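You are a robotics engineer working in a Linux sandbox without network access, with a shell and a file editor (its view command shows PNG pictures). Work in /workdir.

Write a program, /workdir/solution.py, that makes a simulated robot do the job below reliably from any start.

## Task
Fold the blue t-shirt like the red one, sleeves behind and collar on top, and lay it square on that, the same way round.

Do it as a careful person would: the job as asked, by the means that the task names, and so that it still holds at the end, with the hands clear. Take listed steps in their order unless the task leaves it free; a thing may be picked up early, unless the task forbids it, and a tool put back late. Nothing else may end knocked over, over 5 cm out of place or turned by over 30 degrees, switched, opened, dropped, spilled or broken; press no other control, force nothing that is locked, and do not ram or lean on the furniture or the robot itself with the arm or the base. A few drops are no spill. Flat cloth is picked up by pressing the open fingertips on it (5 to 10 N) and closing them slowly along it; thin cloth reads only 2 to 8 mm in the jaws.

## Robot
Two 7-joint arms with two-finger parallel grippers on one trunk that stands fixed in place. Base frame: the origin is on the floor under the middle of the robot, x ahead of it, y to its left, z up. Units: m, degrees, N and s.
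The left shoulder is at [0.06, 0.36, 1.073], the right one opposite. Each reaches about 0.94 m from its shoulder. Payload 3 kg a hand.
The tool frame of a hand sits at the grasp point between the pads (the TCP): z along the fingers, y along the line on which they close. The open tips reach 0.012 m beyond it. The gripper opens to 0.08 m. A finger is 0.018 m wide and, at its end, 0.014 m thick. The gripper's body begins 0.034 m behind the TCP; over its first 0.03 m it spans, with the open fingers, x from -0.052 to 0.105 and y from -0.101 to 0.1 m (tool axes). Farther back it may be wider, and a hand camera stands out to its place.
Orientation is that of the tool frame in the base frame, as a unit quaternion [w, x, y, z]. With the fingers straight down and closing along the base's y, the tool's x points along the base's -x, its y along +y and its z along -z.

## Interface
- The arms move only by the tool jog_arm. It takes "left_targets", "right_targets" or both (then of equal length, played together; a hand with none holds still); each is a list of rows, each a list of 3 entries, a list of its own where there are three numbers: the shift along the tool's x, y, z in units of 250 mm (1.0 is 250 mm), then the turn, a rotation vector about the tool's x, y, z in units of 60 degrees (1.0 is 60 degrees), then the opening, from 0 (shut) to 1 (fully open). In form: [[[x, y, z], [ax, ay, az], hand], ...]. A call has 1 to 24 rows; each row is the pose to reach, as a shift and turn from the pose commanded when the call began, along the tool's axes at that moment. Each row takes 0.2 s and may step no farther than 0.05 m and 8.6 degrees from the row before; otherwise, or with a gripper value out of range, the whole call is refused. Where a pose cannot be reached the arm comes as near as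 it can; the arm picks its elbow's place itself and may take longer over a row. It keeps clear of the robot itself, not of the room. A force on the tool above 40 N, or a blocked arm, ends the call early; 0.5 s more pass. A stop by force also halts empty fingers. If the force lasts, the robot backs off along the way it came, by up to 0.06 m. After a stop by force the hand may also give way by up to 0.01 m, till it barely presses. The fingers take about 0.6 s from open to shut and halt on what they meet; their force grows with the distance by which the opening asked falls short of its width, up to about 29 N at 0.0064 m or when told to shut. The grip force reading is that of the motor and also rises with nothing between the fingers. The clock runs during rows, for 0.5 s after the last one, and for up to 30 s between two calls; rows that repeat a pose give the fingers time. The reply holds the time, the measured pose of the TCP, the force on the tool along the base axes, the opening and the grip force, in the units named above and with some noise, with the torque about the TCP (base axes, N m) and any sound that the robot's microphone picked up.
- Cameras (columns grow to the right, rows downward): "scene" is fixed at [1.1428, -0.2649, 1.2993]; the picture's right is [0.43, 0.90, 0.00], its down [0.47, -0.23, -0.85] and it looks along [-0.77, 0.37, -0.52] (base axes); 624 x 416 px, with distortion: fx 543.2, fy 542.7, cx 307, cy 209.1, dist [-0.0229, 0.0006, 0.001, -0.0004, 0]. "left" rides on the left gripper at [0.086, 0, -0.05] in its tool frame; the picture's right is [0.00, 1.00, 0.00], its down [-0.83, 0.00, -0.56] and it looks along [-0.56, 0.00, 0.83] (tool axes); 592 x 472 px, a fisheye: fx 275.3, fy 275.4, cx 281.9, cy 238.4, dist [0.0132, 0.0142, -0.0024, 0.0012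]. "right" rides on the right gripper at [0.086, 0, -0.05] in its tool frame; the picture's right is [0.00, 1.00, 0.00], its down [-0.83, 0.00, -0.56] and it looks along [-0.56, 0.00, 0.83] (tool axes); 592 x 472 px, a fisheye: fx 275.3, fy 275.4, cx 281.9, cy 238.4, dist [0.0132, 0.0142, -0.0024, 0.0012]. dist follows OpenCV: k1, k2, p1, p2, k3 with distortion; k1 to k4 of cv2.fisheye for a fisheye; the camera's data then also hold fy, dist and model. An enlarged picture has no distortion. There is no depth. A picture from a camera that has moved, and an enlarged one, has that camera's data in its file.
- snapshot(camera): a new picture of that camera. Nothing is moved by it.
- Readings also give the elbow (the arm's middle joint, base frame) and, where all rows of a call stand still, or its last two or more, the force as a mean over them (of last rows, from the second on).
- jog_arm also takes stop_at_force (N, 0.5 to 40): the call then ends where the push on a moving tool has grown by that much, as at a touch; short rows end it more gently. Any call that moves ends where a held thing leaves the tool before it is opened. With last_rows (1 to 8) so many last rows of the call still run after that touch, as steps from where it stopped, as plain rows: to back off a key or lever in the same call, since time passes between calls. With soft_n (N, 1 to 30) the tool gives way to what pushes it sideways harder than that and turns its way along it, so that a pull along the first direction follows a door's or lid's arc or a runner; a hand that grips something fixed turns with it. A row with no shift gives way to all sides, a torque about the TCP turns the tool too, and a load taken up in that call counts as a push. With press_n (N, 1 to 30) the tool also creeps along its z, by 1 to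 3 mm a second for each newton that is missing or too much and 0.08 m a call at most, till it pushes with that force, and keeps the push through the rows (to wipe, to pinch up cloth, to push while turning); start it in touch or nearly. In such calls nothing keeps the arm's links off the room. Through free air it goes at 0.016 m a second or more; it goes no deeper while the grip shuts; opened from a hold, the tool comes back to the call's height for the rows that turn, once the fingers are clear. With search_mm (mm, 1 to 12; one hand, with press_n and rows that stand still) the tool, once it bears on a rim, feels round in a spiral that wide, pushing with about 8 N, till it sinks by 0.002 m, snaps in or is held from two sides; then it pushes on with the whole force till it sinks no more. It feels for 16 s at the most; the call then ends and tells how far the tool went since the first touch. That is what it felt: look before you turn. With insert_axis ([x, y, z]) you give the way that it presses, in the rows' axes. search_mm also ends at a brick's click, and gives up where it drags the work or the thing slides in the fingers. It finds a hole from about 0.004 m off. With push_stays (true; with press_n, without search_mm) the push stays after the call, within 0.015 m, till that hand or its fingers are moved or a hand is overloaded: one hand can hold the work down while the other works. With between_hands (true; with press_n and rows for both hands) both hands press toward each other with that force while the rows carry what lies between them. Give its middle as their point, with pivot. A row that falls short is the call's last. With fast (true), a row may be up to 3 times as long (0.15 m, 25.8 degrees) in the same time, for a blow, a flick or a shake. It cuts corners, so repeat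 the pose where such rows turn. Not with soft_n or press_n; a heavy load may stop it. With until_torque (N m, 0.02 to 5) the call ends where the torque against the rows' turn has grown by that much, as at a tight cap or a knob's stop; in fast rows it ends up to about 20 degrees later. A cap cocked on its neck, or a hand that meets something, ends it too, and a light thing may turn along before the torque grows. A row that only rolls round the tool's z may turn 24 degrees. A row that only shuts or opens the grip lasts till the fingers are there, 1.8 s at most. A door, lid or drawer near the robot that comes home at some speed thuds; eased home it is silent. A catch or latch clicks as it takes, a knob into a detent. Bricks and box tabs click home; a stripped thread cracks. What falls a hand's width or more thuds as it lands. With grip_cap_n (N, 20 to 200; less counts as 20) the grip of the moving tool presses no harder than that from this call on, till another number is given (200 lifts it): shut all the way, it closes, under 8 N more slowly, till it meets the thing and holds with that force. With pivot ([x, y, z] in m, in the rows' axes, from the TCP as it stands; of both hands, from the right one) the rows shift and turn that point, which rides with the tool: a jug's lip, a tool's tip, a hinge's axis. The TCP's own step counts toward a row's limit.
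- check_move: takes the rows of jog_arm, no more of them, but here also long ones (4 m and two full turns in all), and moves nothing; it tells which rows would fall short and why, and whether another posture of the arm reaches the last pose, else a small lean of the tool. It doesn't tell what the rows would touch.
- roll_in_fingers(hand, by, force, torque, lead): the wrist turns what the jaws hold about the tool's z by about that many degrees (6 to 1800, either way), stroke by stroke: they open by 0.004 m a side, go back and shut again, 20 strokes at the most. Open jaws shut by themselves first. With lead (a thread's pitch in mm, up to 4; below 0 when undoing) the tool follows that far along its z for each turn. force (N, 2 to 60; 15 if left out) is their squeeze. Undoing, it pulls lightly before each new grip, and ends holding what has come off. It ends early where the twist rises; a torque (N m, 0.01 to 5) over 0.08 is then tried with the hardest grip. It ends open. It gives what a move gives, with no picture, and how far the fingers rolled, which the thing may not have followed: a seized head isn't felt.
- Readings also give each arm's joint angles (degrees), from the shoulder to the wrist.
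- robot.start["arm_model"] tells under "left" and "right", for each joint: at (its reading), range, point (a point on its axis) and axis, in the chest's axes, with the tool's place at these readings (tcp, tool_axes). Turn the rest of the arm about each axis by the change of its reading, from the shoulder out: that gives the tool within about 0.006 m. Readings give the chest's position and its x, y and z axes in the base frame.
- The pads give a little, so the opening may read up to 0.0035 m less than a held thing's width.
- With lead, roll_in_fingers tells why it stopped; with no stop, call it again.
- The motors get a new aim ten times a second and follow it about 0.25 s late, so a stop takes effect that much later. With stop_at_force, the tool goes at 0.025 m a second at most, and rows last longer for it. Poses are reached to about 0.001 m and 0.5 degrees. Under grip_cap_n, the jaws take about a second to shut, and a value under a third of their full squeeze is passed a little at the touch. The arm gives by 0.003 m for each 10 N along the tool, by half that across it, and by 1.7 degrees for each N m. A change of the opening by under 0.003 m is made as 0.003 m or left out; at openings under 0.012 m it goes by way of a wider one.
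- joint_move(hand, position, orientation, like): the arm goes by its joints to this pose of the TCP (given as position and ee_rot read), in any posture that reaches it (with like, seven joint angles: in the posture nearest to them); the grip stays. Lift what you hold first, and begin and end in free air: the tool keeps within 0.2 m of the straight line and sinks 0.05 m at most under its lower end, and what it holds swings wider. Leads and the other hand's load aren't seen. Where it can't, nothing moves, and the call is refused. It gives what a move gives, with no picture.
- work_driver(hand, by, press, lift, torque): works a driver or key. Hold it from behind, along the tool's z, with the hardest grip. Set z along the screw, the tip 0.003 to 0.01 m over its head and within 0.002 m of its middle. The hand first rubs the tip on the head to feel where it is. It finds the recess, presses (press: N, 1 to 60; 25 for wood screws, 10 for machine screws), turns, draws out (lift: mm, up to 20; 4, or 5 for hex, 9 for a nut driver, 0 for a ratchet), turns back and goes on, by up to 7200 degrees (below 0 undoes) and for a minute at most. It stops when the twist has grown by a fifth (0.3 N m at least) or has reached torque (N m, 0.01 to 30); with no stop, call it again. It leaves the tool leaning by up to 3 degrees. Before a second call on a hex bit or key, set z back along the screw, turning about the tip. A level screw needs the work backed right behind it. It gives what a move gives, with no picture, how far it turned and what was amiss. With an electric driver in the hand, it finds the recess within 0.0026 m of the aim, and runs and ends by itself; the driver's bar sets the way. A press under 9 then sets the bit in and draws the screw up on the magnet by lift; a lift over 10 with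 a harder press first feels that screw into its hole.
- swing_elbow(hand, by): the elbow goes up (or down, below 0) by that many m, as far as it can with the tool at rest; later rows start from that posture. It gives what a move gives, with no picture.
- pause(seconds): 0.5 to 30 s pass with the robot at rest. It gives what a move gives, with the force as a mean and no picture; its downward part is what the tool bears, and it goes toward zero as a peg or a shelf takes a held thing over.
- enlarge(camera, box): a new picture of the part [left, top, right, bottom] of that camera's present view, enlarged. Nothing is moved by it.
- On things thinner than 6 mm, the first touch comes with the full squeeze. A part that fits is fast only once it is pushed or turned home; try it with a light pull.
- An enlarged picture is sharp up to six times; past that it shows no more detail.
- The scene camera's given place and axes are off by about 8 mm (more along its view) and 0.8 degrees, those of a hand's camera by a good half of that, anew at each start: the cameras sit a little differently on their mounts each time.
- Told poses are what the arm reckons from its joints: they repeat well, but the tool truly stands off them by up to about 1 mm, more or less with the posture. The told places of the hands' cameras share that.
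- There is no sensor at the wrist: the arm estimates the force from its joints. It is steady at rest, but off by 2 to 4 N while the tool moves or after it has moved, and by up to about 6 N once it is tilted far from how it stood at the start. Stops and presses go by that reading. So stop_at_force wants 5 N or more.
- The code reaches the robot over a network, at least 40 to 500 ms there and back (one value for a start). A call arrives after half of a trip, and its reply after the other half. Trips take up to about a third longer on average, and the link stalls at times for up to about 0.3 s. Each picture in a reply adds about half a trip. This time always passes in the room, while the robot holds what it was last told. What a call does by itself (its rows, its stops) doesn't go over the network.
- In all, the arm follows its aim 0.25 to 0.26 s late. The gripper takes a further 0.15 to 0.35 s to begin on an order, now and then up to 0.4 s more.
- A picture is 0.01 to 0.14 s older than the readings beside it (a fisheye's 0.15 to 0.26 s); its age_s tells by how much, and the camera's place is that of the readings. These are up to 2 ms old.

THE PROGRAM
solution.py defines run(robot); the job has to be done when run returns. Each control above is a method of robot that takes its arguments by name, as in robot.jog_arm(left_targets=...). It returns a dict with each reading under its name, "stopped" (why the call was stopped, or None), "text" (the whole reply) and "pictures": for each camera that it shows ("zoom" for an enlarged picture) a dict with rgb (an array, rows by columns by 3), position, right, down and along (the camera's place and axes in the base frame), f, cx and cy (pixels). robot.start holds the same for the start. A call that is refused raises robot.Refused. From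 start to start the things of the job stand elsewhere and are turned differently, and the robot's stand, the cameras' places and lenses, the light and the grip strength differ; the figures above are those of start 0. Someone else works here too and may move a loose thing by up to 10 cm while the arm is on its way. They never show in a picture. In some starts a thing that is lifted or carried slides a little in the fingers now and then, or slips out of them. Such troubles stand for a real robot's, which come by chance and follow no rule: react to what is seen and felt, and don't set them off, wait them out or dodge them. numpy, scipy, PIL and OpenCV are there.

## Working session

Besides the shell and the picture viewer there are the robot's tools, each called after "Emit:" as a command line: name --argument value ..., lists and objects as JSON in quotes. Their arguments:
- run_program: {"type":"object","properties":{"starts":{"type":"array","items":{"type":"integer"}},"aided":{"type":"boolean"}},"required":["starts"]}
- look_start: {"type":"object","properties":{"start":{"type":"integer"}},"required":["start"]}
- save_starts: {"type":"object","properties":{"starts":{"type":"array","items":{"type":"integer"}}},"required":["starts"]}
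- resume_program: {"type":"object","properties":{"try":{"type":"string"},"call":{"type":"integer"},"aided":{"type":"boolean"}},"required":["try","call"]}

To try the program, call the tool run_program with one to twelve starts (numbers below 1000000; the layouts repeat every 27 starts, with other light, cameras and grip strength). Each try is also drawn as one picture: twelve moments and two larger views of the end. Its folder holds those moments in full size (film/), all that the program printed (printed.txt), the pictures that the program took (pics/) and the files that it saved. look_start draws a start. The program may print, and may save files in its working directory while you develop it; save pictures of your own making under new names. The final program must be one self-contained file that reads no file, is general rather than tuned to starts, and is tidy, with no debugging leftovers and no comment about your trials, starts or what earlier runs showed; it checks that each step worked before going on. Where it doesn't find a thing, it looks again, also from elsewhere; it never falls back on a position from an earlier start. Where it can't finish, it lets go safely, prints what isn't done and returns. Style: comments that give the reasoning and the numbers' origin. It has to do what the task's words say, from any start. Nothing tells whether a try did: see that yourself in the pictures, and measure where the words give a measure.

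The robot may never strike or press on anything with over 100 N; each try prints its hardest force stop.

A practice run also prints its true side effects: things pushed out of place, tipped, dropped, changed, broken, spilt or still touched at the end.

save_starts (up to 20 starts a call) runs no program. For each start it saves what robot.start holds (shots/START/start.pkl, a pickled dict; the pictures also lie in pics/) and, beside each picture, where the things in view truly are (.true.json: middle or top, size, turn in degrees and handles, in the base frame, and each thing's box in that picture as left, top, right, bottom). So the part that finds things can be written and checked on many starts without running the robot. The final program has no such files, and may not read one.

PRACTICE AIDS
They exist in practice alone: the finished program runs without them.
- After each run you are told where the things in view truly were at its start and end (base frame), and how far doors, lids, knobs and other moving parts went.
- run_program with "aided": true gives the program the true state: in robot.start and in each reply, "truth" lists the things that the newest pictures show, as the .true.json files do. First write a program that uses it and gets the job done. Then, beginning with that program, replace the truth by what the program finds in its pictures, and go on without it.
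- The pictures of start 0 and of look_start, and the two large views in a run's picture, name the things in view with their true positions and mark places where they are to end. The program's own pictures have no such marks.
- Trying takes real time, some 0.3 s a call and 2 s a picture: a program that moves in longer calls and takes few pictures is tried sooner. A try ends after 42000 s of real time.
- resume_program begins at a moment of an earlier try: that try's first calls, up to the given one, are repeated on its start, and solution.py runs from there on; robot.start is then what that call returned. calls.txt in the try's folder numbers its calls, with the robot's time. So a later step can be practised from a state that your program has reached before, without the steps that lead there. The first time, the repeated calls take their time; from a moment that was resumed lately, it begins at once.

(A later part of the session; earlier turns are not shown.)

```bash
cd /workdir && sed -n 620,1080p solution.py
```

```text
CAMERA = np.array([0.086, 0.0, -0.05])
# Finger tips and the lower corners of the gripper's body and camera, in the tool's axes.
HULL = np.array([[x, s * y, z] for s in (1, -1) for x, y, z in
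                 ((0, 0.03, TIP), (-0.035, 0.1, -0.036), (0.035, 0.1, -0.036), (0.105, 0.03, -0.034))])
HAND_LENGTH = 0.207                    # from the TCP back to the last joint
LONGEST, SHORTEST = 0.695, 0.30        # shoulder to wrist: the elbow's range, with a little to spare
WRIST_RANGE = 150                      # the last joint turns 166 degrees either way


def orient(yaw, lean=0.0, roll=0.0):
    angles = np.stack(np.broadcast_arrays(yaw, roll, -np.asarray(lean)), -1)
    return Rotation.from_euler('ZXY', angles, degrees=True).as_matrix() @ DOWN


def easy_yaw(hand, p):
    """The heading at which the last joint stands in the middle of its range."""
    return bearing(p[:2] - SHOULDER[hand][:2]) - 45 * SIGN[hand]


def normed(v):
    return v / np.linalg.norm(v, axis=-1, keepdims=True)


def square_to(v, axis):
    return normed(v - (v * axis).sum(-1, keepdims=True) * axis)


def arm_shape(hand, p, rot):
    """The arm's stretch, and centres of balls that cover it, with the elbow carried high.

    The links' lengths are those of robot.start['arm_model'].
    """
    jaws, fingers = rot[..., 1], rot[..., 2]
    last = p - HAND_LENGTH * fingers
    forearm = last - SHOULDER[hand] - 0.2 * UP
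    for _ in range(3):                        # the wrist is offset towards the forearm, which depends on it
        out = square_to(forearm, fingers)
        wrist = last - 0.088 * out
        line, stretch = normed(wrist - SHOULDER[hand]), np.linalg.norm(wrist - SHOULDER[hand], axis=-1)
        dip = np.arccos(np.clip((stretch**2 + 0.393**2 - 0.327**2) / (2 * 0.393 * stretch), -1, 1)) + np.radians(12)
        forearm = np.cos(dip)[..., None] * line - np.sin(dip)[..., None] * square_to(UP, line)
    bulge = wrist + 0.075 * SIGN[hand] * np.cross(fingers, out)    # the wrist's drive, on the inner side
    hand_body = p - 0.09 * fingers
    return stretch, np.stack([hand_body, hand_body + 0.078 * jaws, hand_body - 0.078 * jaws,
                              last + 0.025 * fingers, last - 0.038 * fingers, wrist, bulge,
                              bulge - 0.125 * forearm, wrist - 0.21 * forearm, wrist - 0.31 * forearm], -2)


# Fitted to where the robot halts its arms short of each other.
BALL_RADII = np.array([0.057, 0.031, 0.031, 0.046, 0.045, 0.056, 0.058, 0.042, 0.062, 0.078])
SHOULDER_RADIUS = 0.13


def crowding(gap):
    """Cost of a gap between the arms; the balls are good to about 0.01."""
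    return 30 * np.maximum(0.04 - gap, 0) + 250 * np.maximum(0.02 - gap, 0)


def strain(hand, p, yaw, stretch):
    """Cost of a posture: nothing in comfort, 2 and more for a pose that won't be reached."""
    twist = np.abs(wrap(yaw - easy_yaw(hand, p)))
    return (200 * np.maximum(stretch - LONGEST, 0) + 50 * np.maximum(SHORTEST - stretch, 0)
            + np.maximum(twist - WRIST_RANGE + 10, 0) / 6)


class Arms:
    """Moves in the base frame, each made as one call so that cloth is carried smoothly."""

    def __init__(self, robot):
        self.robot, self.reply = robot, robot.start
        self.grip = {h: min(1.0, self.width(h) / 0.08) for h in HANDS}
        self.mounts = {h: np.zeros(6) for h in HANDS}

    def position(self, hand):
        return np.array(self.reply[hand + '_position'])

    def rotation(self, hand):
        w, x, y, z = self.reply[hand + '_ee_rot']
        return Rotation.from_quat([x, y, z, w]).as_matrix()

    def width(self, hand):
        return self.reply[hand + '_width']

    def pose(self, hand):
        yaw, roll, pitch = Rotation.from_matrix(self.rotation(hand) @ DOWN).as_euler('ZXY', degrees=True)
        return Pose(self.position(hand), yaw, -pitch, roll, self.grip[hand])

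    def picture(self, camera):
        pic = dict(self.robot.snapshot(camera=camera)['pictures'][camera])
        if camera in HANDS:
            pic['tool'] = self.position(camera), self.rotation(camera), self.width(camera)
            return remounted(pic, self.mounts[camera])
        return pic

    def pause(self, seconds):
        self.reply = self.robot.pause(seconds=seconds)

    def raise_elbows(self, hands=HANDS):
        """Left to themselves the elbows sink inwards, into each other's way."""
        for hand in hands:
            self.reply = self.robot.swing_elbow(hand=hand, by=0.15)

    def is_wound(self, hand):
        """Whether the elbow has gone round the shoulder instead of over it; it then can't be kept high."""
        turn, lean = self.reply[hand + '_joint angles'][:2]
        return abs(turn) > (70 if lean < 0 else 110)

    def unwind(self, hand, p):
        """Go by the joints to a place ahead of the shoulder, with the arm in one upright plane."""
        with suppress(self.robot.Refused):
            self.reply = self.robot.joint_move(hand=hand, position=p.tolist(), orientation=[0, 0, 1, 0],
                                               like=[0, 20, 0, 100, 0, 60, 0])

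    def play(self, rows, **options):
        """One jog_arm call; rows holds for each hand a list of (position, rotation, grip)."""
        for hand, path in rows.items():
            p0, rot0 = self.position(hand), self.rotation(hand)
            options[hand + '_targets'] = [
                [((p - p0) @ rot0 / 0.25).tolist(),
                 (Rotation.from_matrix(rot0.T @ rot).as_rotvec(degrees=True) / 60).tolist(), float(grip)]
                for p, rot, grip in path]
            self.grip[hand] = path[-1][2]
        try:
            self.reply = self.robot.jog_arm(**options)
        except self.robot.Refused as refusal:
            raise Failed(f'a move was refused: {refusal}')

    def stay(self, grips, **options):
        """Rows that keep the pose and work the jaws: a list of openings for each hand."""
        self.play({h: [(self.position(h), self.rotation(h), g) for g in gs] for h, gs in grips.items()},
                  **options)

    def move(self, stations, step=0.045, turn=7.0, ease=False, slack=0.02, resumes=2):
        """Go through stations ({hand: Pose}; the same hands in each) at about a step a row."""
        hands = list(stations[0])
        tracks = {}
        for h in hands:
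            poses = [self.pose(h)] + [s[h] for s in stations]
            # Headings are taken within the wrist's range, so that it never turns the wrong way round.
            tracks[h] = np.array([[*q.p, wrap(q.yaw, easy_yaw(h, q.p)), q.lean, q.roll, q.grip] for q in poses])
        legs = np.max([np.linalg.norm(np.diff(t[:, k:k + 3], axis=0), axis=1) / size
                       for t in tracks.values() for k, size in ((0, step), (3, turn))], 0)
        marks = np.r_[0, np.cumsum(legs + 1e-3)]
        ramp = 6 if ease else 1
        pace = np.convolve(np.ones(min(int(np.ceil(marks[-1])), 25 - ramp)), np.ones(ramp))
        times = np.cumsum(pace) / pace.sum() * marks[-1]
        rows, fast = {}, False
        for h, track in tracks.items():
            t = np.array([np.interp(np.r_[0, times], marks, column) for column in track.T]).T
            rots = orient(t[:, 3], t[:, 4], t[:, 5])
            turns = Rotation.from_matrix(rots[:-1].transpose(0, 2, 1) @ rots[1:]).magnitude()
            fast |= np.linalg.norm(np.diff(t[:, :3], axis=0), axis=1).max() > 0.049 or turns.max() > 0.148
            grips = track[np.clip(np.searchsorted(marks, times - 1e-9), 1, len(marks) - 1), 6]
            rows[h] = list(zip(t[1:, :3], rots[1:], grips))
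        self.play(rows, **({'fast': True} if fast else {}))
        misses = np.array([[np.linalg.norm(self.position(h) - p)
                            + 0.1 * Rotation.from_matrix(rot.T @ self.rotation(h)).magnitude()
                            for p, rot, _ in rows[h]] for h in hands]).max(0)
        if misses[-1] <= slack:
            return
        if self.reply['stopped'] and 'force' in self.reply['stopped'] or not resumes:
            raise Failed(f'a move fell short by {misses[-1]:.3f} ({self.reply["stopped"] or "out of reach"})')
        # A row that falls short ends the call, even if only an elbow was in the way.
        self.raise_elbows(hands)
        done = min(np.searchsorted(marks, times[misses.argmin()] + 0.5), len(stations)) - 1
        self.move(stations[done:], step, turn, ease, slack, resumes - 1)

# ---------------------------------------------------------------- planning

# A stroke lays held cloth down. Its rows: how far the hands are from their last place, along the way
# in which the cloth is to lie; the TCP's height; how far the finger tips are tilted that way.
# Spreading: the hem hangs beyond the table's edge and the body is drawn up over it, or else the
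# hem is set down first and the rest is drawn out of it.
SPREAD_OVER_EDGE = [(-0.25, 0.40, 0), (-0.26, 0.18, 0), (-0.24, 0.14, 0), (-0.13, 0.09, 15), (0, 0.07, 25),
                    (0, 0.047, 25)]
SPREAD_ON_TOP = [(-0.28, 0.40, 0), (-0.28, 0.24, 0), (-0.25, 0.20, 0), (-0.13, 0.10, 15), (0, 0.07, 25),
                 (0, 0.047, 25)]
# Halving: collar and hem hang 0.22 below the hands, touch down together, and the hands go back by as much.
HALVE = [(0.24, 0.29, 30), (0.235, 0.222, 30), (0.075, 0.087, 25), (0, 0.027, 25)]
# Stacking: the far sleeve touches down, the hands lay the far side out to the pile's far edge, then
# turn back over it. Going a little past that edge makes up for the cloth that the bend takes up.
STACK = [(0.038, 0.37, 0), (0.038, 0.335, 0), (0.128, 0.25, 0), (0.188, 0.19, 0), (0.158, 0.155, 10),
         (0.068, 0.075, 30), (0, 0.024, 30)]
HALF_HOLD = 0.137      # for halving, the hands are this far from the centre line: 0.02 within the seams
SIDE_HOLD = 0.094      # for stacking, this far: half the pile's width
PARCEL = 0.025         # thickness of the folded shirt
CHAIR = 0.22           # a chair's back may rise this far over the table
SLANT = 28             # pushing the pile: keeps the gripper's body off the parcel; flatter tips ride up and jam
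FEASIBLE = 3.0         # the cost above which a pose is taken to be out of reach

LEANS, TILTS = (a.ravel() for a in np.meshgrid([-28, -21, -14, -7, 0, 5, 10, 14], np.arange(-50, 51, 5)))
WRISTS = {h: orient(0, LEANS, SIGN[h] * TILTS) for h in HANDS}


def end_holds(length=LENGTH):
    """For stacking, the hands' distances from the fold: at both ends of the line that they lift.

    That line reaches 0.205, but the longer the collar's half, the shorter the hem's half below it.
    """
    return np.array([0.018, min(0.183, 0.42 - length)])


class Planner:
    """Chooses where on the table each stage is done, and the hands' poses for it."""

    def __init__(self, table, pile):
        self.table, self.pile = table, pile

    def postures(self, hand, p, yaw, lean, tilt, pinch):
        """The 25 cheapest ways for a hand to be at p: costs, poses and balls."""
        pick = np.flatnonzero(TILTS == 0) if pinch else np.arange(len(TILTS))    # both tips must press
        rots = Rotation.from_euler('z', yaw, degrees=True).as_matrix() @ WRISTS[hand][pick]
        # The cloth hangs from the tips, so these keep their place if the hand is tilted otherwise than asked.
        swing = SIGN[hand] * TIP * (unit(tilt)[1] - unit(TILTS[pick])[1])
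        places = p + swing[:, None] * at(unit(yaw + 90), 0)
        hull = places[:, None] + HULL @ rots.transpose(0, 2, 1)
        body, off_pile = HULL[:, 2] < 0, self.pile.outside(hull)
        ground = np.where(off_pile < np.where(body, 0.02, 0.009), self.pile.top + 0.004, self.table.top)
        if not pinch:                         # a body that comes down on the parcel drags it along
            ground += PARCEL * body * (off_pile < 0)
        lift = np.maximum(ground + 0.002 - hull[..., 2], 0).max(1)
        places += lift[:, None] * UP * (not pinch)
        stretch, balls = arm_shape(hand, places, rots)
        off_shoulder = np.linalg.norm((balls - SHOULDER[OTHER[hand]])[..., :2], axis=-1) - BALL_RADII - SHOULDER_RADIUS
        low = hull[..., 2] < self.table.top + CHAIR
        cost = (np.hypot(LEANS[pick] - lean, TILTS[pick] - tilt) / 80 + lift / (0.002 if pinch else 0.06)
                + strain(hand, p, yaw, stretch) + crowding(off_shoulder.min(1))
                + 200 * (low * self.table.past_far_side(hull).clip(0)).max(1))
        best = np.argsort(cost)[:25]
        poses = [Pose(places[i], yaw, LEANS[pick[i]], SIGN[hand] * TILTS[pick[i]], 0.0) for i in best]
        return cost[best], poses, balls[best]

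    def pair(self, ends, z, tilt=0.0, pinch=False):
        """Cost and poses for the hands at two points (left, right), facing each other.

        So turned, their jaws close across the line between them and their cameras are outside.
        """
        yaw, span = bearing(ends[0] - ends[1]), np.linalg.norm(ends[0] - ends[1])
        lean = 10 if span < 0.2 else 0        # leaning apart gives the wrists room
        (cl, pl, bl), (cr, pr, br) = (self.postures(h, at(end, z), yaw + 90 + 90 * SIGN[h], lean, tilt, pinch)
                                      for h, end in zip(HANDS, ends))
        gaps = np.linalg.norm(bl[:, None, :, None] - br[None, :, None], axis=-1) - BALL_RADII - BALL_RADII[:, None]
        cost = cl[:, None] + cr + crowding(gaps.min((2, 3)) + 0.012 * pinch)     # at rest they need less room
        i, j = np.unravel_index(cost.argmin(), cost.shape)
        return cost[i, j], {'left': pl[i], 'right': pr[j]}

    def stroke(self, rows, ends, way, floor):
        """Worst cost and stations of a stroke that ends with the hands at two points."""
        sense = np.sign(way @ unit(bearing(ends[0] - ends[1]) - 90))
        pairs = [self.pair(ends + offset * way, floor + height, sense * tilt) for offset, height, tilt in rows]
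        costs = [cost for cost, _ in pairs]
        return (max(costs) + costs[-1]) / 2, [station for _, station in pairs]

    def carry(self, start, goal, z):
        """Stations that take a held line from two points to two others, level and at its length."""
        angles = [wrap(bearing(e[0] - e[1]), 90) for e in (start, goal)]
        span = np.linalg.norm(goal[0] - goal[1])
        stations = []
        for f in np.linspace(0, 1, 3 + int(abs(angles[1] - angles[0]) / 25))[:-1]:
            half = unit(angles[0] + f * (angles[1] - angles[0])) * span / 2
            stations.append(self.pair((1 - f) * start.mean(0) + f * goal.mean(0) + [half, -half], z)[1])
        return stations

    def spreading(self, frame, span):
        over_edge = (self.table.outside(frame.world([(-0.235, 0.16), (-0.235, -0.16)])) > 0).all()
        return self.stroke(SPREAD_OVER_EDGE if over_edge else SPREAD_ON_TOP,
                           frame.world([(0, span / 2), (0, -span / 2)]), unit(frame.angle), self.table.top)

    def halving(self, frame):
        ends = frame.world([(0.005, HALF_HOLD + 0.002), (0.005, -HALF_HOLD - 0.002)])
        return self.stroke(HALVE, ends, unit(frame.angle), self.table.top)

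    def pinching(self, ends, layers=1):
        return self.pair(ends, self.table.top + TIP + layers * LAYER, pinch=True)

    def stacking(self, side, order, length=LENGTH):
        # Let go, the held edge comes to lie 0.017 beyond the hands.
        along = (end_holds(length) + np.array([-0.0015, 0.0015]) - length / 2 + 0.007)[::order]
        ends = self.pile.frame.world([(a, side * (SIDE_HOLD - 0.017)) for a in along])
        return self.stroke(STACK, ends, -side * unit(self.pile.frame.angle + 90), self.pile.top)

    def stacking_costs(self):
        """For each choice of the held side (+1: the shirt's left in its frame) and of the hands' order."""
        return {(side, order): self.stacking(side, order)[0] for side in (1, -1) for order in (1, -1)}

    def slid(self, shift):
        return self.pile._replace(frame=self.pile.frame.moved(*shift))

    def pile_shift(self):
        """The slide (ahead, left, turn) that brings the pile within reach of both hands; mostly none."""
        def cost(shift):
            pile = self.slid(shift)
            there = Planner(self.table, pile)
            # Two ways to stack should be good: the doubled shirt may be out of reach for one.
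            return (sorted(there.stacking_costs().values())[1] + abs(shift[1])
                    + there.pushing(there.shift_to(self.pile.frame.origin), SLANT)[0]
                    + 100 * max(self.table.outside(pile.frame.origin) + pile.half[0], 0))
        if min(self.stacking_costs().values()) < FEASIBLE:
            return np.zeros(3)
        # The tips' friction lets upright fingers push 9 degrees off square to the pile's side.
        inward = np.sign(self.pile.frame.local(np.zeros(2))[1])
        return min((np.r_[inward * way * unit(90 + skew), skew + turn] for way in np.arange(0.04, 0.29, 0.04)
                    for skew in range(-12, 13, 3) for turn in (-9, 9)), key=cost)

    def shift_to(self, goal):
        """The slide that takes the pile to a spot beside it, with its side turned square to the way."""
        ahead, left = self.pile.frame.local(goal)
        skew = np.clip(bearing(np.sign(left) * np.array([left, -ahead])), -14, 14)
        return np.r_[left / unit(skew)[0] * unit(90 + skew), skew]

    def pushing(self, shift, slant):
        """Cost, hand and poses (clear of the pile, then at the end) to slide it with the open fingers.

        The tips stand either side of the line through the pile's middle, so that it lines up with them,
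        and 5 mm over the table, to take its lowest shirt along.
        """
        sense, frame = np.sign(shift[1]), self.pile.frame
        way = unit(bearing(shift))
        places = [at(frame.world(s - way * (self.pile.half[1] + TIP)), self.table.top + TIP + 0.005)
                  for s in (-0.025 * way, shift[:2])]
        ways = []
        for hand, flip in product(HANDS, (-1,) if slant else (1, -1)):     # the camera must not dip
            yaw, lean = frame.angle + shift[2] + 90 * sense * flip, slant * flip
            cost = max(strain(hand, p, yaw, arm_shape(hand, p, orient(yaw, lean))[0])
                       + abs(wrap(yaw - easy_yaw(hand, p))) / 300 for p in places)
            ways.append((cost, hand, [Pose(p, yaw, lean, 0, 1.0) for p in places]))
        return min(ways, key=lambda way: way[0])

    def side_hold(self, frame, stacking_costs, length=LENGTH):
        """The cheapest way to take the doubled shirt and stack it: cost, side, order, the two points."""
        ways = []
        for (side, order), cost in stacking_costs.items():
            if cost < min(stacking_costs.values()) + 1.5:
                ends = frame.world([(a, side * SIDE_HOLD) for a in end_holds(length)[::order]])
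                ways.append((cost + self.pinching(ends, 2)[0], side, order, ends))
        return min(ways, key=lambda way: way[0])

    def search(self, rough, exact):
        """The best frame on the table: all are weighed roughly, the most promising exactly."""
        grid = [np.arange(-h, h, 0.015) for h in self.table.half]
        origins = self.table.frame.world(np.stack(np.meshgrid(*grid), -1).reshape(-1, 2))
        angles = [a for a in wrap(self.table.frame.angle + np.arange(0, 360, 7.5)) if abs(a) < 95]
        costs = np.array([rough(lambda points, a=a: origins[:, None] + Frame(0, a).world(points)) for a in angles])
        lying, reaching = costs[:, 0], costs[:, 1]
        # Counting the rank within a heading keeps one heading's many near-equal places from crowding out the rest.
        promise = lying + reaching + 0.02 * (lying + reaching).argsort(1).argsort(1)
        found = []
        for n in np.argsort(promise, axis=None)[:400]:
            i, j = np.unravel_index(n, lying.shape)
            frame = Frame(origins[j], angles[i])
            found.append((lying[i, j] + exact(frame), frame))
        return min(found, key=lambda f: f[0])

    def hindrance(self, points, off_table, on_pile, shift=np.zeros(3)):
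        """Cost of cloth at these points, by the metre that it lies off the table or in the pile's way."""
        room = np.min([self.slid(f * shift).outside(points) for f in ((0, 0.5, 1) if shift.any() else (0,))], 0)
        return (off_table * np.maximum(self.table.outside(points, corner=0.08) + 0.015, 0).max(1)
                + on_pile * np.maximum(0.02 - room, 0).max(1))

    def far_off(self, ends, easy):
        """Rough cost of the hands' (left, right) distance from their shoulders."""
        reach = np.linalg.norm(ends - [SHOULDER[h][:2] for h in HANDS], axis=-1)
        return (8 * np.maximum(reach - easy, 0) + 8 * np.maximum(0.38 - reach, 0)).sum(1)

    def in_the_room(self, points):
        """Cost of hands that leave the table, except towards the robot: other furniture may be there."""
        out = self.table.outside(points)
        away = self.table.outside(1.1 * points) > out
        return (30 * np.maximum(out - 0.02, 0) * away + 30 * np.maximum(0.27 - points[..., 0], 0)).max(1)

    def place_to_spread(self):
        """Where the line between the sleeves' tips is to come down."""
        def rough(world):
            over = self.table.outside(world([(-0.235, 0.16), (-0.235, -0.16)]))
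            lying = (self.hindrance(world(patch(-0.15, 0, 0.16)), 60, 60)
                     + self.hindrance(world(patch(-0.06, 0.01, 0.235)), 5, 10)
                     + self.hindrance(world(patch(-0.3, -0.15, 0.16)), 0, 10)
                     + 0.5 * (over.min(1) < 0) + 3 * np.ptp(np.maximum(over, -0.08), axis=1)
                     + 10 * np.maximum(over.max(1) - 0.05, 0)
                     + self.in_the_room(world(patch(-0.27, 0, 0.22))))
            return lying, (self.far_off(world([(0, 0.22), (0, -0.22)]), 0.8)
                           + self.far_off(world([(-0.27, 0.22), (-0.27, -0.22)]), 0.8)
                           + 2 * self.far_off(world([(-0.1, HALF_HOLD), (-0.1, -HALF_HOLD)]), 0.76))

        def exact(frame):
            # The shirt comes to rest within about 0.02 of its place, and must be in reach there.
            return self.spreading(frame, 0.445)[0] + max(
                self.pinching(frame.world([(-0.09, s + HALF_HOLD), (-0.09, s - HALF_HOLD)]))[0]
                for s in (0.012, -0.012))
        return self.search(rough, exact)

    def place_to_halve(self, shift):
        """Where the middle of the fold is to come down, out of the way of a pile that is to be slid."""
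        stacking_costs = Planner(self.table, self.slid(shift)).stacking_costs()

        def rough(world):
            # What lies between the lines to lift it by must be flat; sides and sleeves matter less.
            lying = (self.hindrance(world(patch(0, 0.23, 0.11)), 60, 60, shift)
                     + self.hindrance(world(patch(0, 0.22, 0.16)), 10, 25, shift)
                     + self.hindrance(world(patch(0.04, 0.25, 0.2)), 3, 10, shift))
            holds = [self.far_off(world([(a, side * SIDE_HOLD) for a in end_holds()[::order]]), 0.73) + cost
                     for (side, order), cost in stacking_costs.items()]
            return lying, self.far_off(world([(0.24, HALF_HOLD), (0.24, -HALF_HOLD)]), 0.8) + np.min(holds, 0)

        def exact(frame):
            return (self.halving(frame)[0] + self.side_hold(frame.moved(0.01), stacking_costs)[0]
                    + abs(wrap(frame.angle - self.pile.frame.angle)) / 300)
        return self.search(rough, exact)

    def setting_down(self, hands, things):
        """One of the hands, and two poses in which it leaves the hanging shirt trailing over the bare table."""
        xy, room = free_room(self.table, things, 0.04)
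        # Falling off the table is worse than touching the pile; a slumped shirt is about 0.24 wide.
        lying = 12 * np.maximum(0.16 - room, 0) + 80 * np.maximum(self.table.outside(xy, 0.08) + 0.12, 0)
        ways = []
        for hand in hands:
            high, low = ([self.postures(hand, at(p, self.table.top + height), easy_yaw(hand, p), 0, 0, False)
                          for p in xy] for height in (0.52, 0.06))
            first, last = (lying + [cost[0] for cost, _, _ in row] for row in (high, low))
            cost = first[:, None] + last + 10 * np.abs(np.linalg.norm(xy[:, None] - xy, axis=-1) - 0.19)
            i, j = np.unravel_index(cost.argmin(), cost.shape)
            ways.append((cost[i, j], hand, (high[i][1][0], low[j][1][0])))
        return min(ways, key=lambda way: way[0])[1:]


def free_room(table, things, step):
    """Points all over the table, and how far each is from its edges, a chair and the things."""
    xy = table.frame.world(np.stack(np.meshgrid(*[np.arange(-h, h, step) for h in table.half]), -1).reshape(-1, 2))
    return xy, np.min([-table.outside(xy, 0.08), -table.past_far_side(xy) - 0.1]
                      + [np.linalg.norm(xy - t, axis=1) - 0.13 for t in things], 0)


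def bare_spot(table, things):
    """A place on the table, in easy reach, well clear of its edges and of the things."""
    xy, room = free_room(table, things, 0.02)
    reach = np.min([np.linalg.norm(xy - SHOULDER[h][:2], axis=1) for h in HANDS], 0)
    return xy[np.argmax(np.minimum(room, 0.15) - np.maximum(np.abs(reach - 0.55) - 0.17, 0) - 0.01 * reach)]


def patch(back, front, half_width):
    """Points on the outline of a stretch of the shirt, no more than 0.06 apart."""
    return [(a, y) for a in np.linspace(back, front, 5) for y in np.linspace(-half_width, half_width, 9)
            if a in (back, front) or abs(y) == half_width]


# ---------------------------------------------------------------- the job

HELD = 0.001           # empty jaws read 0, the mere edge of a single layer 0.0018
ONE_PART = 0.002       # one sleeve or corner, held firmly, reads 0.0022 to 0.0038
TWO_PARTS = 0.0042     # two parts of the shirt read 0.0044 and more
AJAR = 0.014           # a pinch of cloth is thinner than this: wider jaws were stopped on their way
FULL_DROP = 0.465      # held by a sleeve or a corner of the hem, the shirt hangs longer than this
ATTEMPTS = 10          # after a mishap the shirt is spread anew, and not every spreading comes out flat
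GENTLY = 0.008         # a row's step near things: a force stop comes 0.25 s late and adds 3 N for each mm
HOPELESS = 2 * FEASIBLE    # the costs keep a margin, so a doubtful pinch is tried before the shirt is undone
PRESS = 8              # N on the finger tips while they gather cloth


def shifted(station, offset=0.0, grip=None):
    return {h: q._replace(p=q.p + offset, grip=q.grip if grip is None else grip) for h, q in station.items()}
```

```bash
cd /workdir && sed -n 1080,1400p solution.py
```

```text
class Folder:
    def __init__(self, robot):
        self.arms = Arms(robot)
        self.level = None          # the table's height as far as it is known
        self.planner = None
        self.places = None         # where to spread and where to halve
        self.shift = None          # how the pile has yet to be slid for stacking
        self.shirt = None          # where the shirt was last seen or put
        self.lay = None            # (frame, front up?) of its last lay, to tell its sleeves apart
        self.pinched = []          # spots on the shirt where a spreading was begun
        self.alarmed = False       # whether the last look before a pinch found the shirt moved
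        self.parcel = False        # whether the shirt lies neatly on the pile, and hides it
        self.home = None           # where the pile belongs, while it is slid aside

    # ------------------------------------------------------------ free moves and looks

    def rest(self, hand):
        """A place beside the work, near the hand's own shoulder."""
        return Pose(at(SHOULDER[hand][:2] + 0.37 * unit(35 * SIGN[hand]), self.level + 0.36), 0, 0, 0, 1.0)

    def reach_out(self, hands):
        """Begin close work from a known posture, whatever the moves before have made of the elbows."""
        for hand in sorted(hands, key=lambda h: SIGN[h] * self.arms.position(h)[1]):     # the inner one first
            self.arms.unwind(hand, np.array([0.68, 0.42 * SIGN[hand], self.level + 0.33]))

    def risen(self, hands):
        """Poses over the hands' own that clear all that lies on the table.

        Rising brings the wrists level with the shoulders, so they go ahead till they are 0.37 from both.
        """
        poses = {h: self.arms.pose(h) for h in hands}
        offsets = np.array([q.p - HAND_LENGTH * self.arms.rotation(h)[:, 2] - shoulder
                            for h, q in poses.items() for shoulder in SHOULDER.values()])
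        ahead = (np.sqrt(np.maximum(0.37**2 - offsets[:, 1]**2, 0)) - offsets[:, 0]).max(initial=0)
        return {h: q._replace(p=at(q.p + (ahead, 0, 0), max(q.p[2], self.level + CHAIR))) for h, q in poses.items()}

    def travel(self, goal):
        """Empty hands go up, across and down to their poses."""
        arms, clear = self.arms, self.level + CHAIR
        low = [h for h, q in goal.items() if q.p[2] < clear]
        near = {}
        for h, q in goal.items():
            # Two hands finish turning while they are still well apart.
            apart = 0.05 * at(unit(bearing(q.p - goal[OTHER[h]].p)), 0) if len(goal) == 2 else 0
            near[h] = q._replace(p=at(q.p, clear) + apart) if h in low else q
        for attempt in range(2):
            try:
                arms.move([self.risen(goal), near], step=0.08, turn=18, resumes=1)
                if low:
                    arms.move([goal], step=GENTLY, resumes=1)
                if attempt == 0 and len(low) == 2 and any(map(arms.is_wound, low)):
                    raise Failed('an arm is wound up')
                return
            except Failed:
                if attempt == 1:
                    raise
                self.part_arms()
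                self.reach_out(goal)

    def part_arms(self):
        """Take the empty hands back to their sides, elbows up; by the joints if one of these is at its end."""
        arms = self.arms
        for hand in sorted((h for h in HANDS if arms.grip[h] > 0), key=lambda h: -arms.position(h)[2]):
            arms.move([self.risen([hand]), {hand: self.rest(hand)}], step=0.08, turn=18, slack=np.inf)
            if np.linalg.norm(arms.position(hand) - self.rest(hand).p) > 0.03:
                self.reach_out([hand])
            arms.raise_elbows([hand])

    def viewpoint(self, hand, xy, height):
        """Cost and pose for a hand's camera to be over a spot, or as nearly as the arm allows."""
        ways = []
        now, inward = self.arms.pose(hand), SHOULDER[hand][:2] - xy
        for yaw in bearing(-inward) + np.arange(0, 360, 45):
            for back in np.arange(0, 0.3, 0.03):
                # Leaning back by 18 degrees, the camera sees as far before the fingers as behind itself.
                eye = at(xy + back * unit(bearing(inward)), self.level + height)
                lean = np.clip(-18 + np.degrees(np.arctan2((xy - eye[:2]) @ unit(yaw), height)), -35, 15)
                rot = orient(yaw, lean)
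                p = eye - rot @ CAMERA
                cost = strain(hand, p, yaw, arm_shape(hand, p, rot)[0] + 0.01) + back / 0.1
                ways.append((cost + abs(wrap(yaw - now.yaw)) / 300 + abs(wrap(yaw - bearing(-inward))) / 300,
                             Pose(p, yaw, lean, 0, 1.0)))
        return min(ways, key=lambda way: way[0])

    def look(self, xy, height=0.42):
        """A picture from above a spot, by the hand that gets there best; the other stands aside."""
        views = {h: self.viewpoint(h, xy, height) for h in HANDS}
        for hand in sorted(HANDS, key=lambda h: views[h][0] + np.linalg.norm(xy - SHOULDER[h][:2])):
            with suppress(Failed):
                self.travel({hand: views[hand][1], OTHER[hand]: self.rest(OTHER[hand])})
                self.arms.pause(0.5)          # pictures are a quarter of a second old
                return self.arms.picture(hand)
        raise Failed('neither hand gets a view from above')

    def search(self, colour, name, near=None):
        """Find a thing by its colour: from where the hands are, then from higher up on either side."""
        arms = self.arms
        heights = np.arange(0.6, 0.92, 0.01) if self.level is None else self.level + np.arange(-0.03, 0.09, 0.01)
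        for side in (None, 0.0, -0.3, 0.3):
            if side is not None:
                high = {h: Pose(np.array([0.45, side + 0.22 * SIGN[h], 1.25]), 0, -15, 0, 1.0) for h in HANDS}
                arms.move([high], step=0.08, turn=18, slack=np.inf)
            place = locate([arms.picture(c) for c in ('scene',) + HANDS], colour, heights, near)
            if place is not None:
                return place
        raise Failed(f'the {name} shirt was not found')

    def press(self, hands, force, gap):
        """Let the finger tips creep down over a gap, about 3 mm a row, till they bear on something.

        The force reads up to 4 N wrong, so what it reads in the air is taken as zero; as moving can add
        as much again, only two thirds of the push and a standstill count as a touch.
        Returns the push to ask for.
        """
        arms = self.arms
        zero = {h: np.clip(arms.reply[h + '_force'][2], -3, 4) for h in hands}
        push = float(force + np.mean(list(zero.values())))
        for call in range(12 + int(gap / 0.003)):
            before = {h: arms.position(h)[2] for h in hands}
            arms.stay({h: [arms.grip[h]] * (4 if call else 2 + int(gap / 0.003)) for h in hands}, press_n=push)
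            if all(arms.reply[h + '_force'][2] > (zero[h] + 2 * push) / 3 and before[h] - arms.position(h)[2] < 0.003
                   for h in hands):
                return push
        raise Failed('the fingers met nothing')

    def feel(self, spot, highest):
        """The height of what lies at a spot, by touch. Pictures can be 0.03 out, so begin well above it."""
        hand = min(HANDS, key=lambda h: np.linalg.norm(spot - SHOULDER[h][:2]))
        over = Pose(at(spot, highest + TIP), bearing(spot - SHOULDER[hand][:2]), 0, 0, 0.5)
        self.travel({hand: over, OTHER[hand]: self.rest(OTHER[hand])})
        # A light push creeps slowly enough for a hard top; pushing on from it proves the touch.
        for gap in (0.06, 0):
            self.press([hand], 6, gap)
        return self.arms.position(hand)[2] - TIP

    def calibrate(self, spot):
        """Pinching a cuff wants 3 mm: find the cameras' mounting errors, turning both hands every way."""
        arms, pics = self.arms, {h: [] for h in HANDS}
        arms.mounts = {h: np.zeros(6) for h in HANDS}
        middle = np.array([0.5, np.clip(spot[1], -0.15, 0.15), self.level + 0.22])
        for yaw, lean, ahead in ((-60, -5, 0), (-60, -50, -0.06), (0, -20, 0.1), (60, -50, -0.06), (60, -5, 0)):
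            arms.move([{h: Pose(middle + (ahead, 0.22 * SIGN[h], 0), yaw - 20 * SIGN[h], lean, 0, 1.0)
                        for h in HANDS}], step=0.08, turn=18, slack=np.inf)
            arms.pause(0.5)
            for hand in HANDS:
                pics[hand].append(arms.picture(hand))
        arms.mounts = {h: mount_error(pics[h]) for h in HANDS}

    def survey(self):
        """Find shirt, table and pile, feel their heights and share out the table."""
        arms = self.arms
        heap = self.search(is_blue, 'blue')
        self.level, self.shirt = heap[2] - 0.012, heap[:2]     # a heap's outline is about so high
        red = self.search(is_red, 'red', heap)
        things = np.array([heap[:2], red[:2]])
        self.calibrate(things.mean(0))
        apart = 0.2 * unit(wrap(2 * bearing(red - heap), 180) / 2)
        self.travel({h: self.viewpoint(h, things.mean(0) + SIGN[h] * apart, 0.52)[1] for h in HANDS})
        pics = [arms.picture(h) for h in HANDS]
        self.level = self.feel(bare_spot(find_table(pics, self.level, things), things), self.level + 0.07)
        table = find_table(pics, self.level, things)

        pic = self.look(red[:2], 0.36)
        top = self.feel(find_pile(pic, red, self.level + 2 * PARCEL).frame.origin, self.level + 0.11)
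        if top < self.level + PARCEL / 2:
            raise Failed('the pile is not where it was seen')
        self.planner = Planner(table, find_pile(pic, red, top))
        self.share_table()

    def share_table(self):
        self.shift = self.planner.pile_shift()
        self.places = self.planner.place_to_spread()[1], self.planner.place_to_halve(self.shift)[1]

    def look_at_pile(self):
        """Someone may have moved the pile: measure it again, and if so share out the table anew."""
        before = self.planner.pile
        pic = self.look(before.frame.origin, 0.36)
        pile = track_pile([pic], before)
        if pile is not before:
            pic = self.look(pile.frame.origin, 0.36)
        with suppress(Failed):                # the blue shirt may spoil its outline
            if self.parcel:                   # its sides are too soft to tell the pile's heading
                middle = find_pile(pic, pile.frame.origin, pile.top + PARCEL, is_blue).frame.origin
                pile = pile._replace(frame=Frame(middle, pile.frame.angle))
            else:
                pile = find_pile(pic, pile.frame.origin, pile.top)
        self.planner.pile = pile
        if np.linalg.norm(pile.frame.origin - before.frame.origin) > 0.025:
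            self.share_table()

    def slide_pile(self, shift, slant):
        """Push the pile by (ahead, left, turn); it slides as a whole, with about 1 N."""
        arms, planner = self.arms, self.planner
        _, hand, (start, end) = planner.pushing(shift, slant)
        self.travel({OTHER[hand]: self.rest(OTHER[hand])})
        self.reach_out([hand])
        self.travel({hand: start})
        if np.linalg.norm(arms.position(hand) - start.p) > 0.006:
            raise Failed('the foot of the pile is out of reach')
        arms.move([{hand: end}], step=0.015, slack=np.inf)
        now, way = arms.pose(hand), at(unit(bearing(end.p - start.p)), 0)
        done = max(1 - (end.p - now.p) @ way / np.linalg.norm(shift[:2]), 0)
        planner.pile = planner.slid(shift * (done, done, done > 0))
        arms.move([{hand: now._replace(p=now.p - 0.025 * way)}], slack=np.inf)

    def return_pile(self):
        """Put the pile back where it stood, if it was slid aside."""
        if self.home is None:
            return
        for pushes in range(4):
            self.look_at_pile()
            shift = self.planner.shift_to(self.home)
            if abs(shift[1]) < 0.025 or pushes == 3:
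                break
            self.slide_pile(shift, SLANT)
        if not self.parcel:
            self.share_table()
        if np.linalg.norm(self.planner.pile.frame.origin - self.home) > 0.045:
            raise Failed('the pile did not go back to its place')
        self.home = None

    # ------------------------------------------------------------ taking and leaving cloth

    def take(self, station, opening, outline=None, radius=0.2, least=HELD):
        """Pinch up lying cloth with one hand or both; 'least' is the width of a good hold.

        From just above, the cameras make sure that the shirt still has its outline.
        """
        arms, hands = self.arms, list(station)
        hover = shifted(station, 0.08 * UP, opening)
        if len(hands) == 2:
            self.reach_out(hands)
        self.travel({h: hover.get(h) or self.rest(h) for h in HANDS})
        arms.raise_elbows(hands)
        # Folds that stand tall seem to move with the viewpoint, so a second alarm in a row isn't believed.
        self.alarmed = outline is not None and not self.alarmed and not all(
            lies_as_before(arms.picture(h), outline, self.level + LAYER, station[h].p[:2], radius) for h in hands)
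        if self.alarmed:
            raise Moved('the shirt has been moved')
        for attempt in range(3):
            arms.move([shifted({h: station[h] for h in hands}, 0.007 * UP, opening)], step=GENTLY, slack=0.008)
            push = self.press(hands, PRESS + attempt, 0.007)
            arms.stay({h: [opening / 2, 0] for h in hands}, press_n=push)
            hands = [h for h in hands if not (least if attempt < 2 else HELD) <= arms.width(h) < AJAR]
            if not hands:
                return
            arms.stay({h: [opening] for h in hands})
            arms.move([shifted({h: station[h] for h in hands}, 0.025 * UP, opening)])
        raise Failed('the fingers got no cloth')

    def check_hold(self, hands=HANDS):
        for hand in hands:
            if self.arms.width(hand) < HELD:
                raise Failed(f'the {hand} hand has lost the shirt')

    def release(self, opening):
        """Open, draw the fingers straight back out of the cloth, and rise."""
        arms = self.arms
        arms.stay({h: [opening] for h in HANDS})
        arms.raise_elbows()
        out = {h: arms.pose(h)._replace(p=arms.position(h) - 0.05 * arms.rotation(h)[:, 2]) for h in HANDS}
        up = {h: q._replace(p=q.p + at(0.02 * unit(bearing(q.p - out[OTHER[h]].p)), 0.07)) for h, q in out.items()}
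        arms.move([out, up], slack=np.inf)

    def carry_and_lay(self, stations):
        """Take the line that the hands hold up and over to a stroke's first station."""
        arms = self.arms
        ends, goal = (np.array([s[h].p[:2] for h in HANDS]) for s in ({h: arms.pose(h) for h in HANDS}, stations[0]))
        height = stations[0]['left'].p[2]
        lift = self.planner.pair(ends, self.level + 0.12)[1]
        arms.move([lift, *self.planner.carry(ends, goal, height + 0.01), stations[0]], ease=True)
        self.check_hold()

    def put_down(self):
        """After a mishap: set down whatever is held on a free part of the table, and clear the hands."""
        arms, planner = self.arms, self.planner
        if self.level is None:                # nothing has been approached yet
            return
        now = {h: arms.pose(h) for h in HANDS if arms.grip[h] == 0 and arms.width(h) >= HELD}
        if now and max(q.p[2] for q in now.values()) > self.level + 0.14:
            # One hand is enough for that; the shirt is left trailing from the corner that it holds.
            hand, poses = planner.setting_down(now, [planner.pile.frame.origin] + [self.home] * (self.home is not None))
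            self.shirt, self.lay = np.mean([q.p[:2] for q in poses], 0), None
            arms.stay({OTHER[hand]: [1]})
            self.travel({OTHER[hand]: self.rest(OTHER[hand])})
            arms.raise_elbows()
            for pose in poses:
                arms.move([{hand: pose}], ease=True, slack=np.inf)
        arms.stay({h: [max(arms.grip[h], 0.5)] for h in HANDS})
        self.part_arms()

    # ------------------------------------------------------------ 1. spreading

    def find_shirt(self):
        """The outline of the shirt, however it lies."""
        for attempt in range(3):
            view = TopView(self.look(self.shirt, 0.48 if self.pinched else 0.36),
                           Frame(self.shirt, 0), self.level + LAYER, 0.4)
            if view.area(is_blue(view.rgb)) < 0.01:
                self.shirt = self.search(is_blue, 'blue')[:2]
                continue
            outline = shirt_shape(view)[1]
            seen_from, self.shirt = self.shirt, outline.mean(0)
            if np.linalg.norm(self.shirt - seen_from) < 0.05 or attempt == 2:
                return outline
        raise Failed('the blue shirt was not found')

    def take_cuff(self):
        """Pinch the corner that is most like a sleeve's tip; returns the hand that has it."""
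        planner, pile = self.planner, self.planner.pile
        outline = self.find_shirt()
        # Other folds may lie over the sleeve: go deep into a corner only if its tip can't be had.
        spots = [(misfit + penalty, at(spot, self.level + LAYER), inward)
                 for misfit, tip, inward in find_corners(outline) for depth, penalty in ((0.011, 0), (0.07, 5))
                 if planner.table.outside(spot := tip + depth * unit(inward), corner=0.08) < -0.01]
        if pile.outside(self.shirt) < -0.03:
            # On the pile, one finger must stay on top, or they take the red shirt along. So they may get
            # the front alone, which pulls the shirt open like a tube, except at the shoulders' seams.
            self.lay = pile.frame, True
```

```bash
cd /workdir && sed -n 1400,1613p solution.py
```

```text
            self.lay = pile.frame, True
            spots = [(0, at(spot, pile.top + 0.05), pile.frame.angle + turn)
                     for spot in pile.frame.world([(pile.half[0] - 0.03, y) for y in (0.06, -0.06)])
                     for turn in (90, -90) if cv2.pointPolygonTest(outline.astype('f4'), spot.tolist(), False) > 0]
        spots += [(20, at(self.shirt, pile.top + 0.05), pile.frame.angle)]
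        ways = []
        for misfit, spot, inward in spots:
            again = sum(np.linalg.norm(spot - before) < 0.015 for before in self.pinched)
            for hand in HANDS:
                # The shirt comes to lie front up if each hand has the sleeve of its own side.
                if self.lay:
                    wrong = 10 * ((SIGN[hand] * self.lay[0].local(spot)[1] > 0) != self.lay[1])
                else:
                    wrong = 2 * (hand == 'right')
                for turn in (0, 20, -20, 40, -40, 180):
                    cost, poses, _ = planner.postures(hand, spot + TIP * UP, inward + turn, 0, 0, True)
                    if cost[0] < 1.5:
                        ways.append((misfit + cost[0] + wrong + abs(turn) / 90 + 1.5 * again, hand, poses[0], spot))
        if not ways:
            raise Failed('no corner of the shirt is in reach')
        _, hand, pose, spot = min(ways, key=lambda way: way[0])
        self.pinched.append(spot)
        self.take({hand: pose}, 0.6, outline if spot[2] < pile.top else None, 0.05)
        return hand

    def hang(self, holder):
        """Hold the shirt up, its lowest corner 0.18 over the table; returns the point that it hangs from."""
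        arms = self.arms
        now = arms.pose(holder)
        hook = Pose(np.array([0.49, 0.1 * SIGN[holder], self.level + 0.69]), -57 * SIGN[holder], 0, 0, 0.0)
        straight_up = now._replace(p=at(now.p, max(now.p[2], self.level + 0.3)),
                                   yaw=now.yaw + wrap(hook.yaw - now.yaw) / 3)
        arms.move([{holder: straight_up}, {holder: hook}], ease=True)
        self.check_hold([holder])
        return arms.position(holder)

    def side_pose(self, tip, heading, distance):
        """A level hand, its camera below, that points at a tip from some distance."""
        return Pose(tip - at(distance * unit(heading), 0), heading, 88, 0, 1.0)

    def look_at_tips(self, taker, hook, doubt):
        """The lowest tip of the hanging shirt and, if it hangs by a sleeve, the other sleeve's tip (or None)."""
        pics = []
        for heading in (92, 80, 104, 116):    # as wide a spread of views as the arm allows
            pose = self.side_pose(hook - 0.48 * UP, -SIGN[taker] * heading, 0.31)
            self.arms.move([{taker: pose}], step=0.07, turn=16, slack=0.06)
            pics.append(self.arms.picture(taker))
        tips = hanging_tips(pics, hook)
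        # From a sleeve's tip the hem's far corner hangs lowest, and the other sleeve ends about 0.02 short
        # of it. From a corner of the hem, the second tip is the collar's, and ends 0.04 short.
        reach = [np.linalg.norm(tip - hook) for tip in tips]
        if len(tips) > 1 and reach[0] + doubt > SPAN and reach[1] + doubt > max(SPAN - 0.02, reach[0] - 0.034):
            return tips[0], tips[1]
        return tips[0] if tips else None, None

    def turn_holder(self, holder, by):
        """Turn the hanging shirt, which follows to within 5 degrees; returns how far the wrist allowed."""
        now = self.arms.pose(holder)
        twist = wrap(now.yaw - easy_yaw(holder, now.p))
        by = np.clip(wrap(twist + by), 10 - WRIST_RANGE, WRIST_RANGE - 10) - twist
        self.arms.move([{holder: now._replace(yaw=now.yaw + by)}], ease=True)
        self.check_hold([holder])
        return by

    def take_hanging_tip(self, holder, hook, doubt):
        """The free hand takes the other sleeve's tip, or else the lowest; returns whether it has the sleeve."""
        arms, taker, s = self.arms, OTHER[holder], SIGN[holder]
        turns = [40, -85, -45]                # the gap between sleeve and hem shows from few sides only
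        misses = 0
        self.reach_out([taker])
        while misses < 3:
            lowest, sleeve = self.look_at_tips(taker, hook, doubt)
            if sleeve is None and turns and (lowest is None or np.linalg.norm(lowest - hook) > FULL_DROP):
                self.turn_holder(holder, s * turns.pop(0))
                continue
            if lowest is None:
                break
            tip = lowest
            if sleeve is not None:
                # Turn the sleeve towards the taker, so that the hem hangs behind it; after a miss more exactly so.
                by, leeway = wrap(-50 * s - bearing(sleeve - hook)), 50 - 25 * misses
                behind = wrap(-80 * s - bearing(sleeve - lowest), by)
                by = self.turn_holder(holder, np.clip(by, behind - leeway, behind + leeway))
                tip = hook + Rotation.from_euler('z', by, degrees=True).apply(sleeve - hook)
            before, on = (self.side_pose(tip + 0.02 * UP, 100 * s, d) for d in (0.12, -0.011))
            arms.move([{taker: before}])
            arms.move([{taker: on}], step=0.03, slack=0.01)
            arms.stay({taker: [0]})
            # The widest readings for a sleeve may as well be its edge with the hem's: try once for a better hold.
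            good = ONE_PART <= arms.width(taker) < TWO_PARTS - 0.00055 * (sleeve is not None and misses == 0)
            if arms.width(taker) >= HELD and (good or misses == 2):
                return sleeve is not None and good
            misses += 1
            arms.stay({taker: [1]})
            arms.move([{taker: before}])
        raise Failed('no tip of the hanging shirt was caught')

    def swing_level(self, goal, span):
        """The taut, upright line between the hands swings level about its middle."""
        start = {h: self.arms.pose(h) for h in HANDS}
        swing = []
        for f in (0.25, 0.5, 0.75):
            places = {h: (1 - f) * start[h].p + f * goal[h].p for h in HANDS}
            half = places['left'] - places['right']
            half *= (span - 0.015) / 2 / np.linalg.norm(half)
            swing.append({h: Pose(sum(places.values()) / 2 + SIGN[h] * half, a.yaw + f * wrap(b.yaw - a.yaw),
                                  a.lean + f * (b.lean - a.lean), a.roll + f * (b.roll - a.roll), 0.0)
                          for h, a, b in ((h, start[h], goal[h]) for h in HANDS)})
        self.arms.move(swing + [goal], ease=True)
        self.check_hold()

    def spread(self):
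        """From a heap to the shirt lying front up."""
        arms = self.arms
        holder = self.take_cuff()
        for hand_overs in range(4):
            # A sleeve that was caught in the air is held up to 0.03 from its tip, and the other one ends
            # higher by as much. Allow for that once sleeve and hem begin to take turns.
            by_sleeves = self.take_hanging_tip(holder, self.hang(holder), 0.03 * (hand_overs > 1))
            # The shirt's weight keeps it taut between the hands, so their distance is the span to keep.
            span = np.linalg.norm(arms.position('left') - arms.position('right')) - 0.012
            if by_sleeves or hand_overs == 3:
                break
            # Hung by its lowest tip in turn, the shirt soon hangs by a sleeve.
            ends = np.array([[0.48, span / 2 - 0.02], [0.48, 0.02 - span / 2]])
            self.swing_level(self.planner.pair(ends, self.level + 0.6)[1], span)
            arms.stay({holder: [1]})
            arms.move([{holder: self.rest(holder)}], step=0.07, turn=16)
            arms.pause(1.5)                   # it swings
            holder = OTHER[holder]
        frame = self.places[0]
        stations = self.planner.spreading(frame, span)[1]
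        self.swing_level(stations[0], span)
        arms.move(stations[1:], slack=0.03)
        self.check_hold()
        self.release(0.5)
        self.shirt, self.lay = frame.world((-0.1, 0)), (frame.moved(-0.1), True)

    # ------------------------------------------------------------ 2. halving

    def halve(self):
        """From the spread shirt to the doubled one."""
        planner, guess = self.planner, self.lay[0]
        self.look_at_pile()
        frame, outline = measure_spread(self.look(guess.origin), guess, planner.table)
        cost, station = planner.pinching(frame.world([(0, HALF_HOLD), (0, -HALF_HOLD)]))
        if cost > HOPELESS:
            raise Failed('the middle of the spread shirt is out of reach')
        self.take(station, 0.42, outline)
        frame = self.places[1]
        stations = planner.halving(frame)[1]
        self.carry_and_lay(stations)
        self.arms.raise_elbows()              # meanwhile the shirt stops swinging
        self.arms.move(stations[1:], step=0.03)
        self.release(0.3)
        self.shirt, self.lay = frame.world((0.11, 0)), (frame.moved(0.11), True)

    # ------------------------------------------------------------ 3. stacking

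    def stack(self):
        """From the doubled shirt to the parcel on the pile."""
        arms, planner, guess = self.arms, self.planner, self.lay[0]
        self.look_at_pile()
        frame, length, outline = measure_halved(self.look(guess.origin), guess, planner.table)
        if self.shift.any():
            self.home = planner.pile.frame.origin if self.home is None else self.home
            self.slide_pile(self.shift, 0)
            self.shift = np.zeros(3)
            self.look_at_pile()
        _, side, order, ends = planner.side_hold(frame, planner.stacking_costs(), length)
        cost, station = planner.pinching(ends, 2)
        if cost > HOPELESS:
            raise Failed('the side of the doubled shirt is out of reach')
        self.take(station, 0.65, outline, least=TWO_PARTS)     # both halves have to be in the jaws
        self.carry_and_lay(planner.stacking(side, order, length)[1])
        planner.pile = track_pile([arms.picture(h) for h in HANDS], planner.pile)
        stations = planner.stacking(side, order, length)[1]
        arms.move(stations[:4], step=0.03)
        arms.move(stations[4:], step=0.03)
        self.release(0.35)
        self.shirt, self.lay = planner.pile.frame.origin, None

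    def check(self):
        self.shirt = self.planner.pile.frame.origin
        if measure_parcel(self.look(self.shirt), self.planner.pile) > 1:
            raise Failed('the parcel is not neat')
        self.parcel = True


def run(robot):
    folder = Folder(robot)
    steps = [folder.survey, folder.spread, folder.halve, folder.stack, folder.check, folder.return_pile]
    troubles = Failed, robot.Refused, ValueError, IndexError, cv2.error    # the last three: a senseless picture
    stage = 0
    for _ in range(ATTEMPTS):
        try:
            while stage < len(steps):
                steps[stage]()
                stage += 1
            print('The blue shirt lies folded on the red one.')
            return
        except troubles as trouble:
            print(f'Mishap in the step "{steps[stage].__name__}": {trouble}.')
            if isinstance(trouble, FaceDown):
                folder.lay = folder.lay[0], False
            # However the shirt lies now, spreading it again makes a clean beginning.
            if not folder.parcel and not isinstance(trouble, Moved):
                stage = min(stage, 1)
            with suppress(*troubles):
                folder.put_down()
                if stage == 1:
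                    folder.return_pile()
    print('Not done:', 'the pile is not back in its place.' if folder.parcel
          else 'the blue shirt does not lie neatly folded on the red one.')
```

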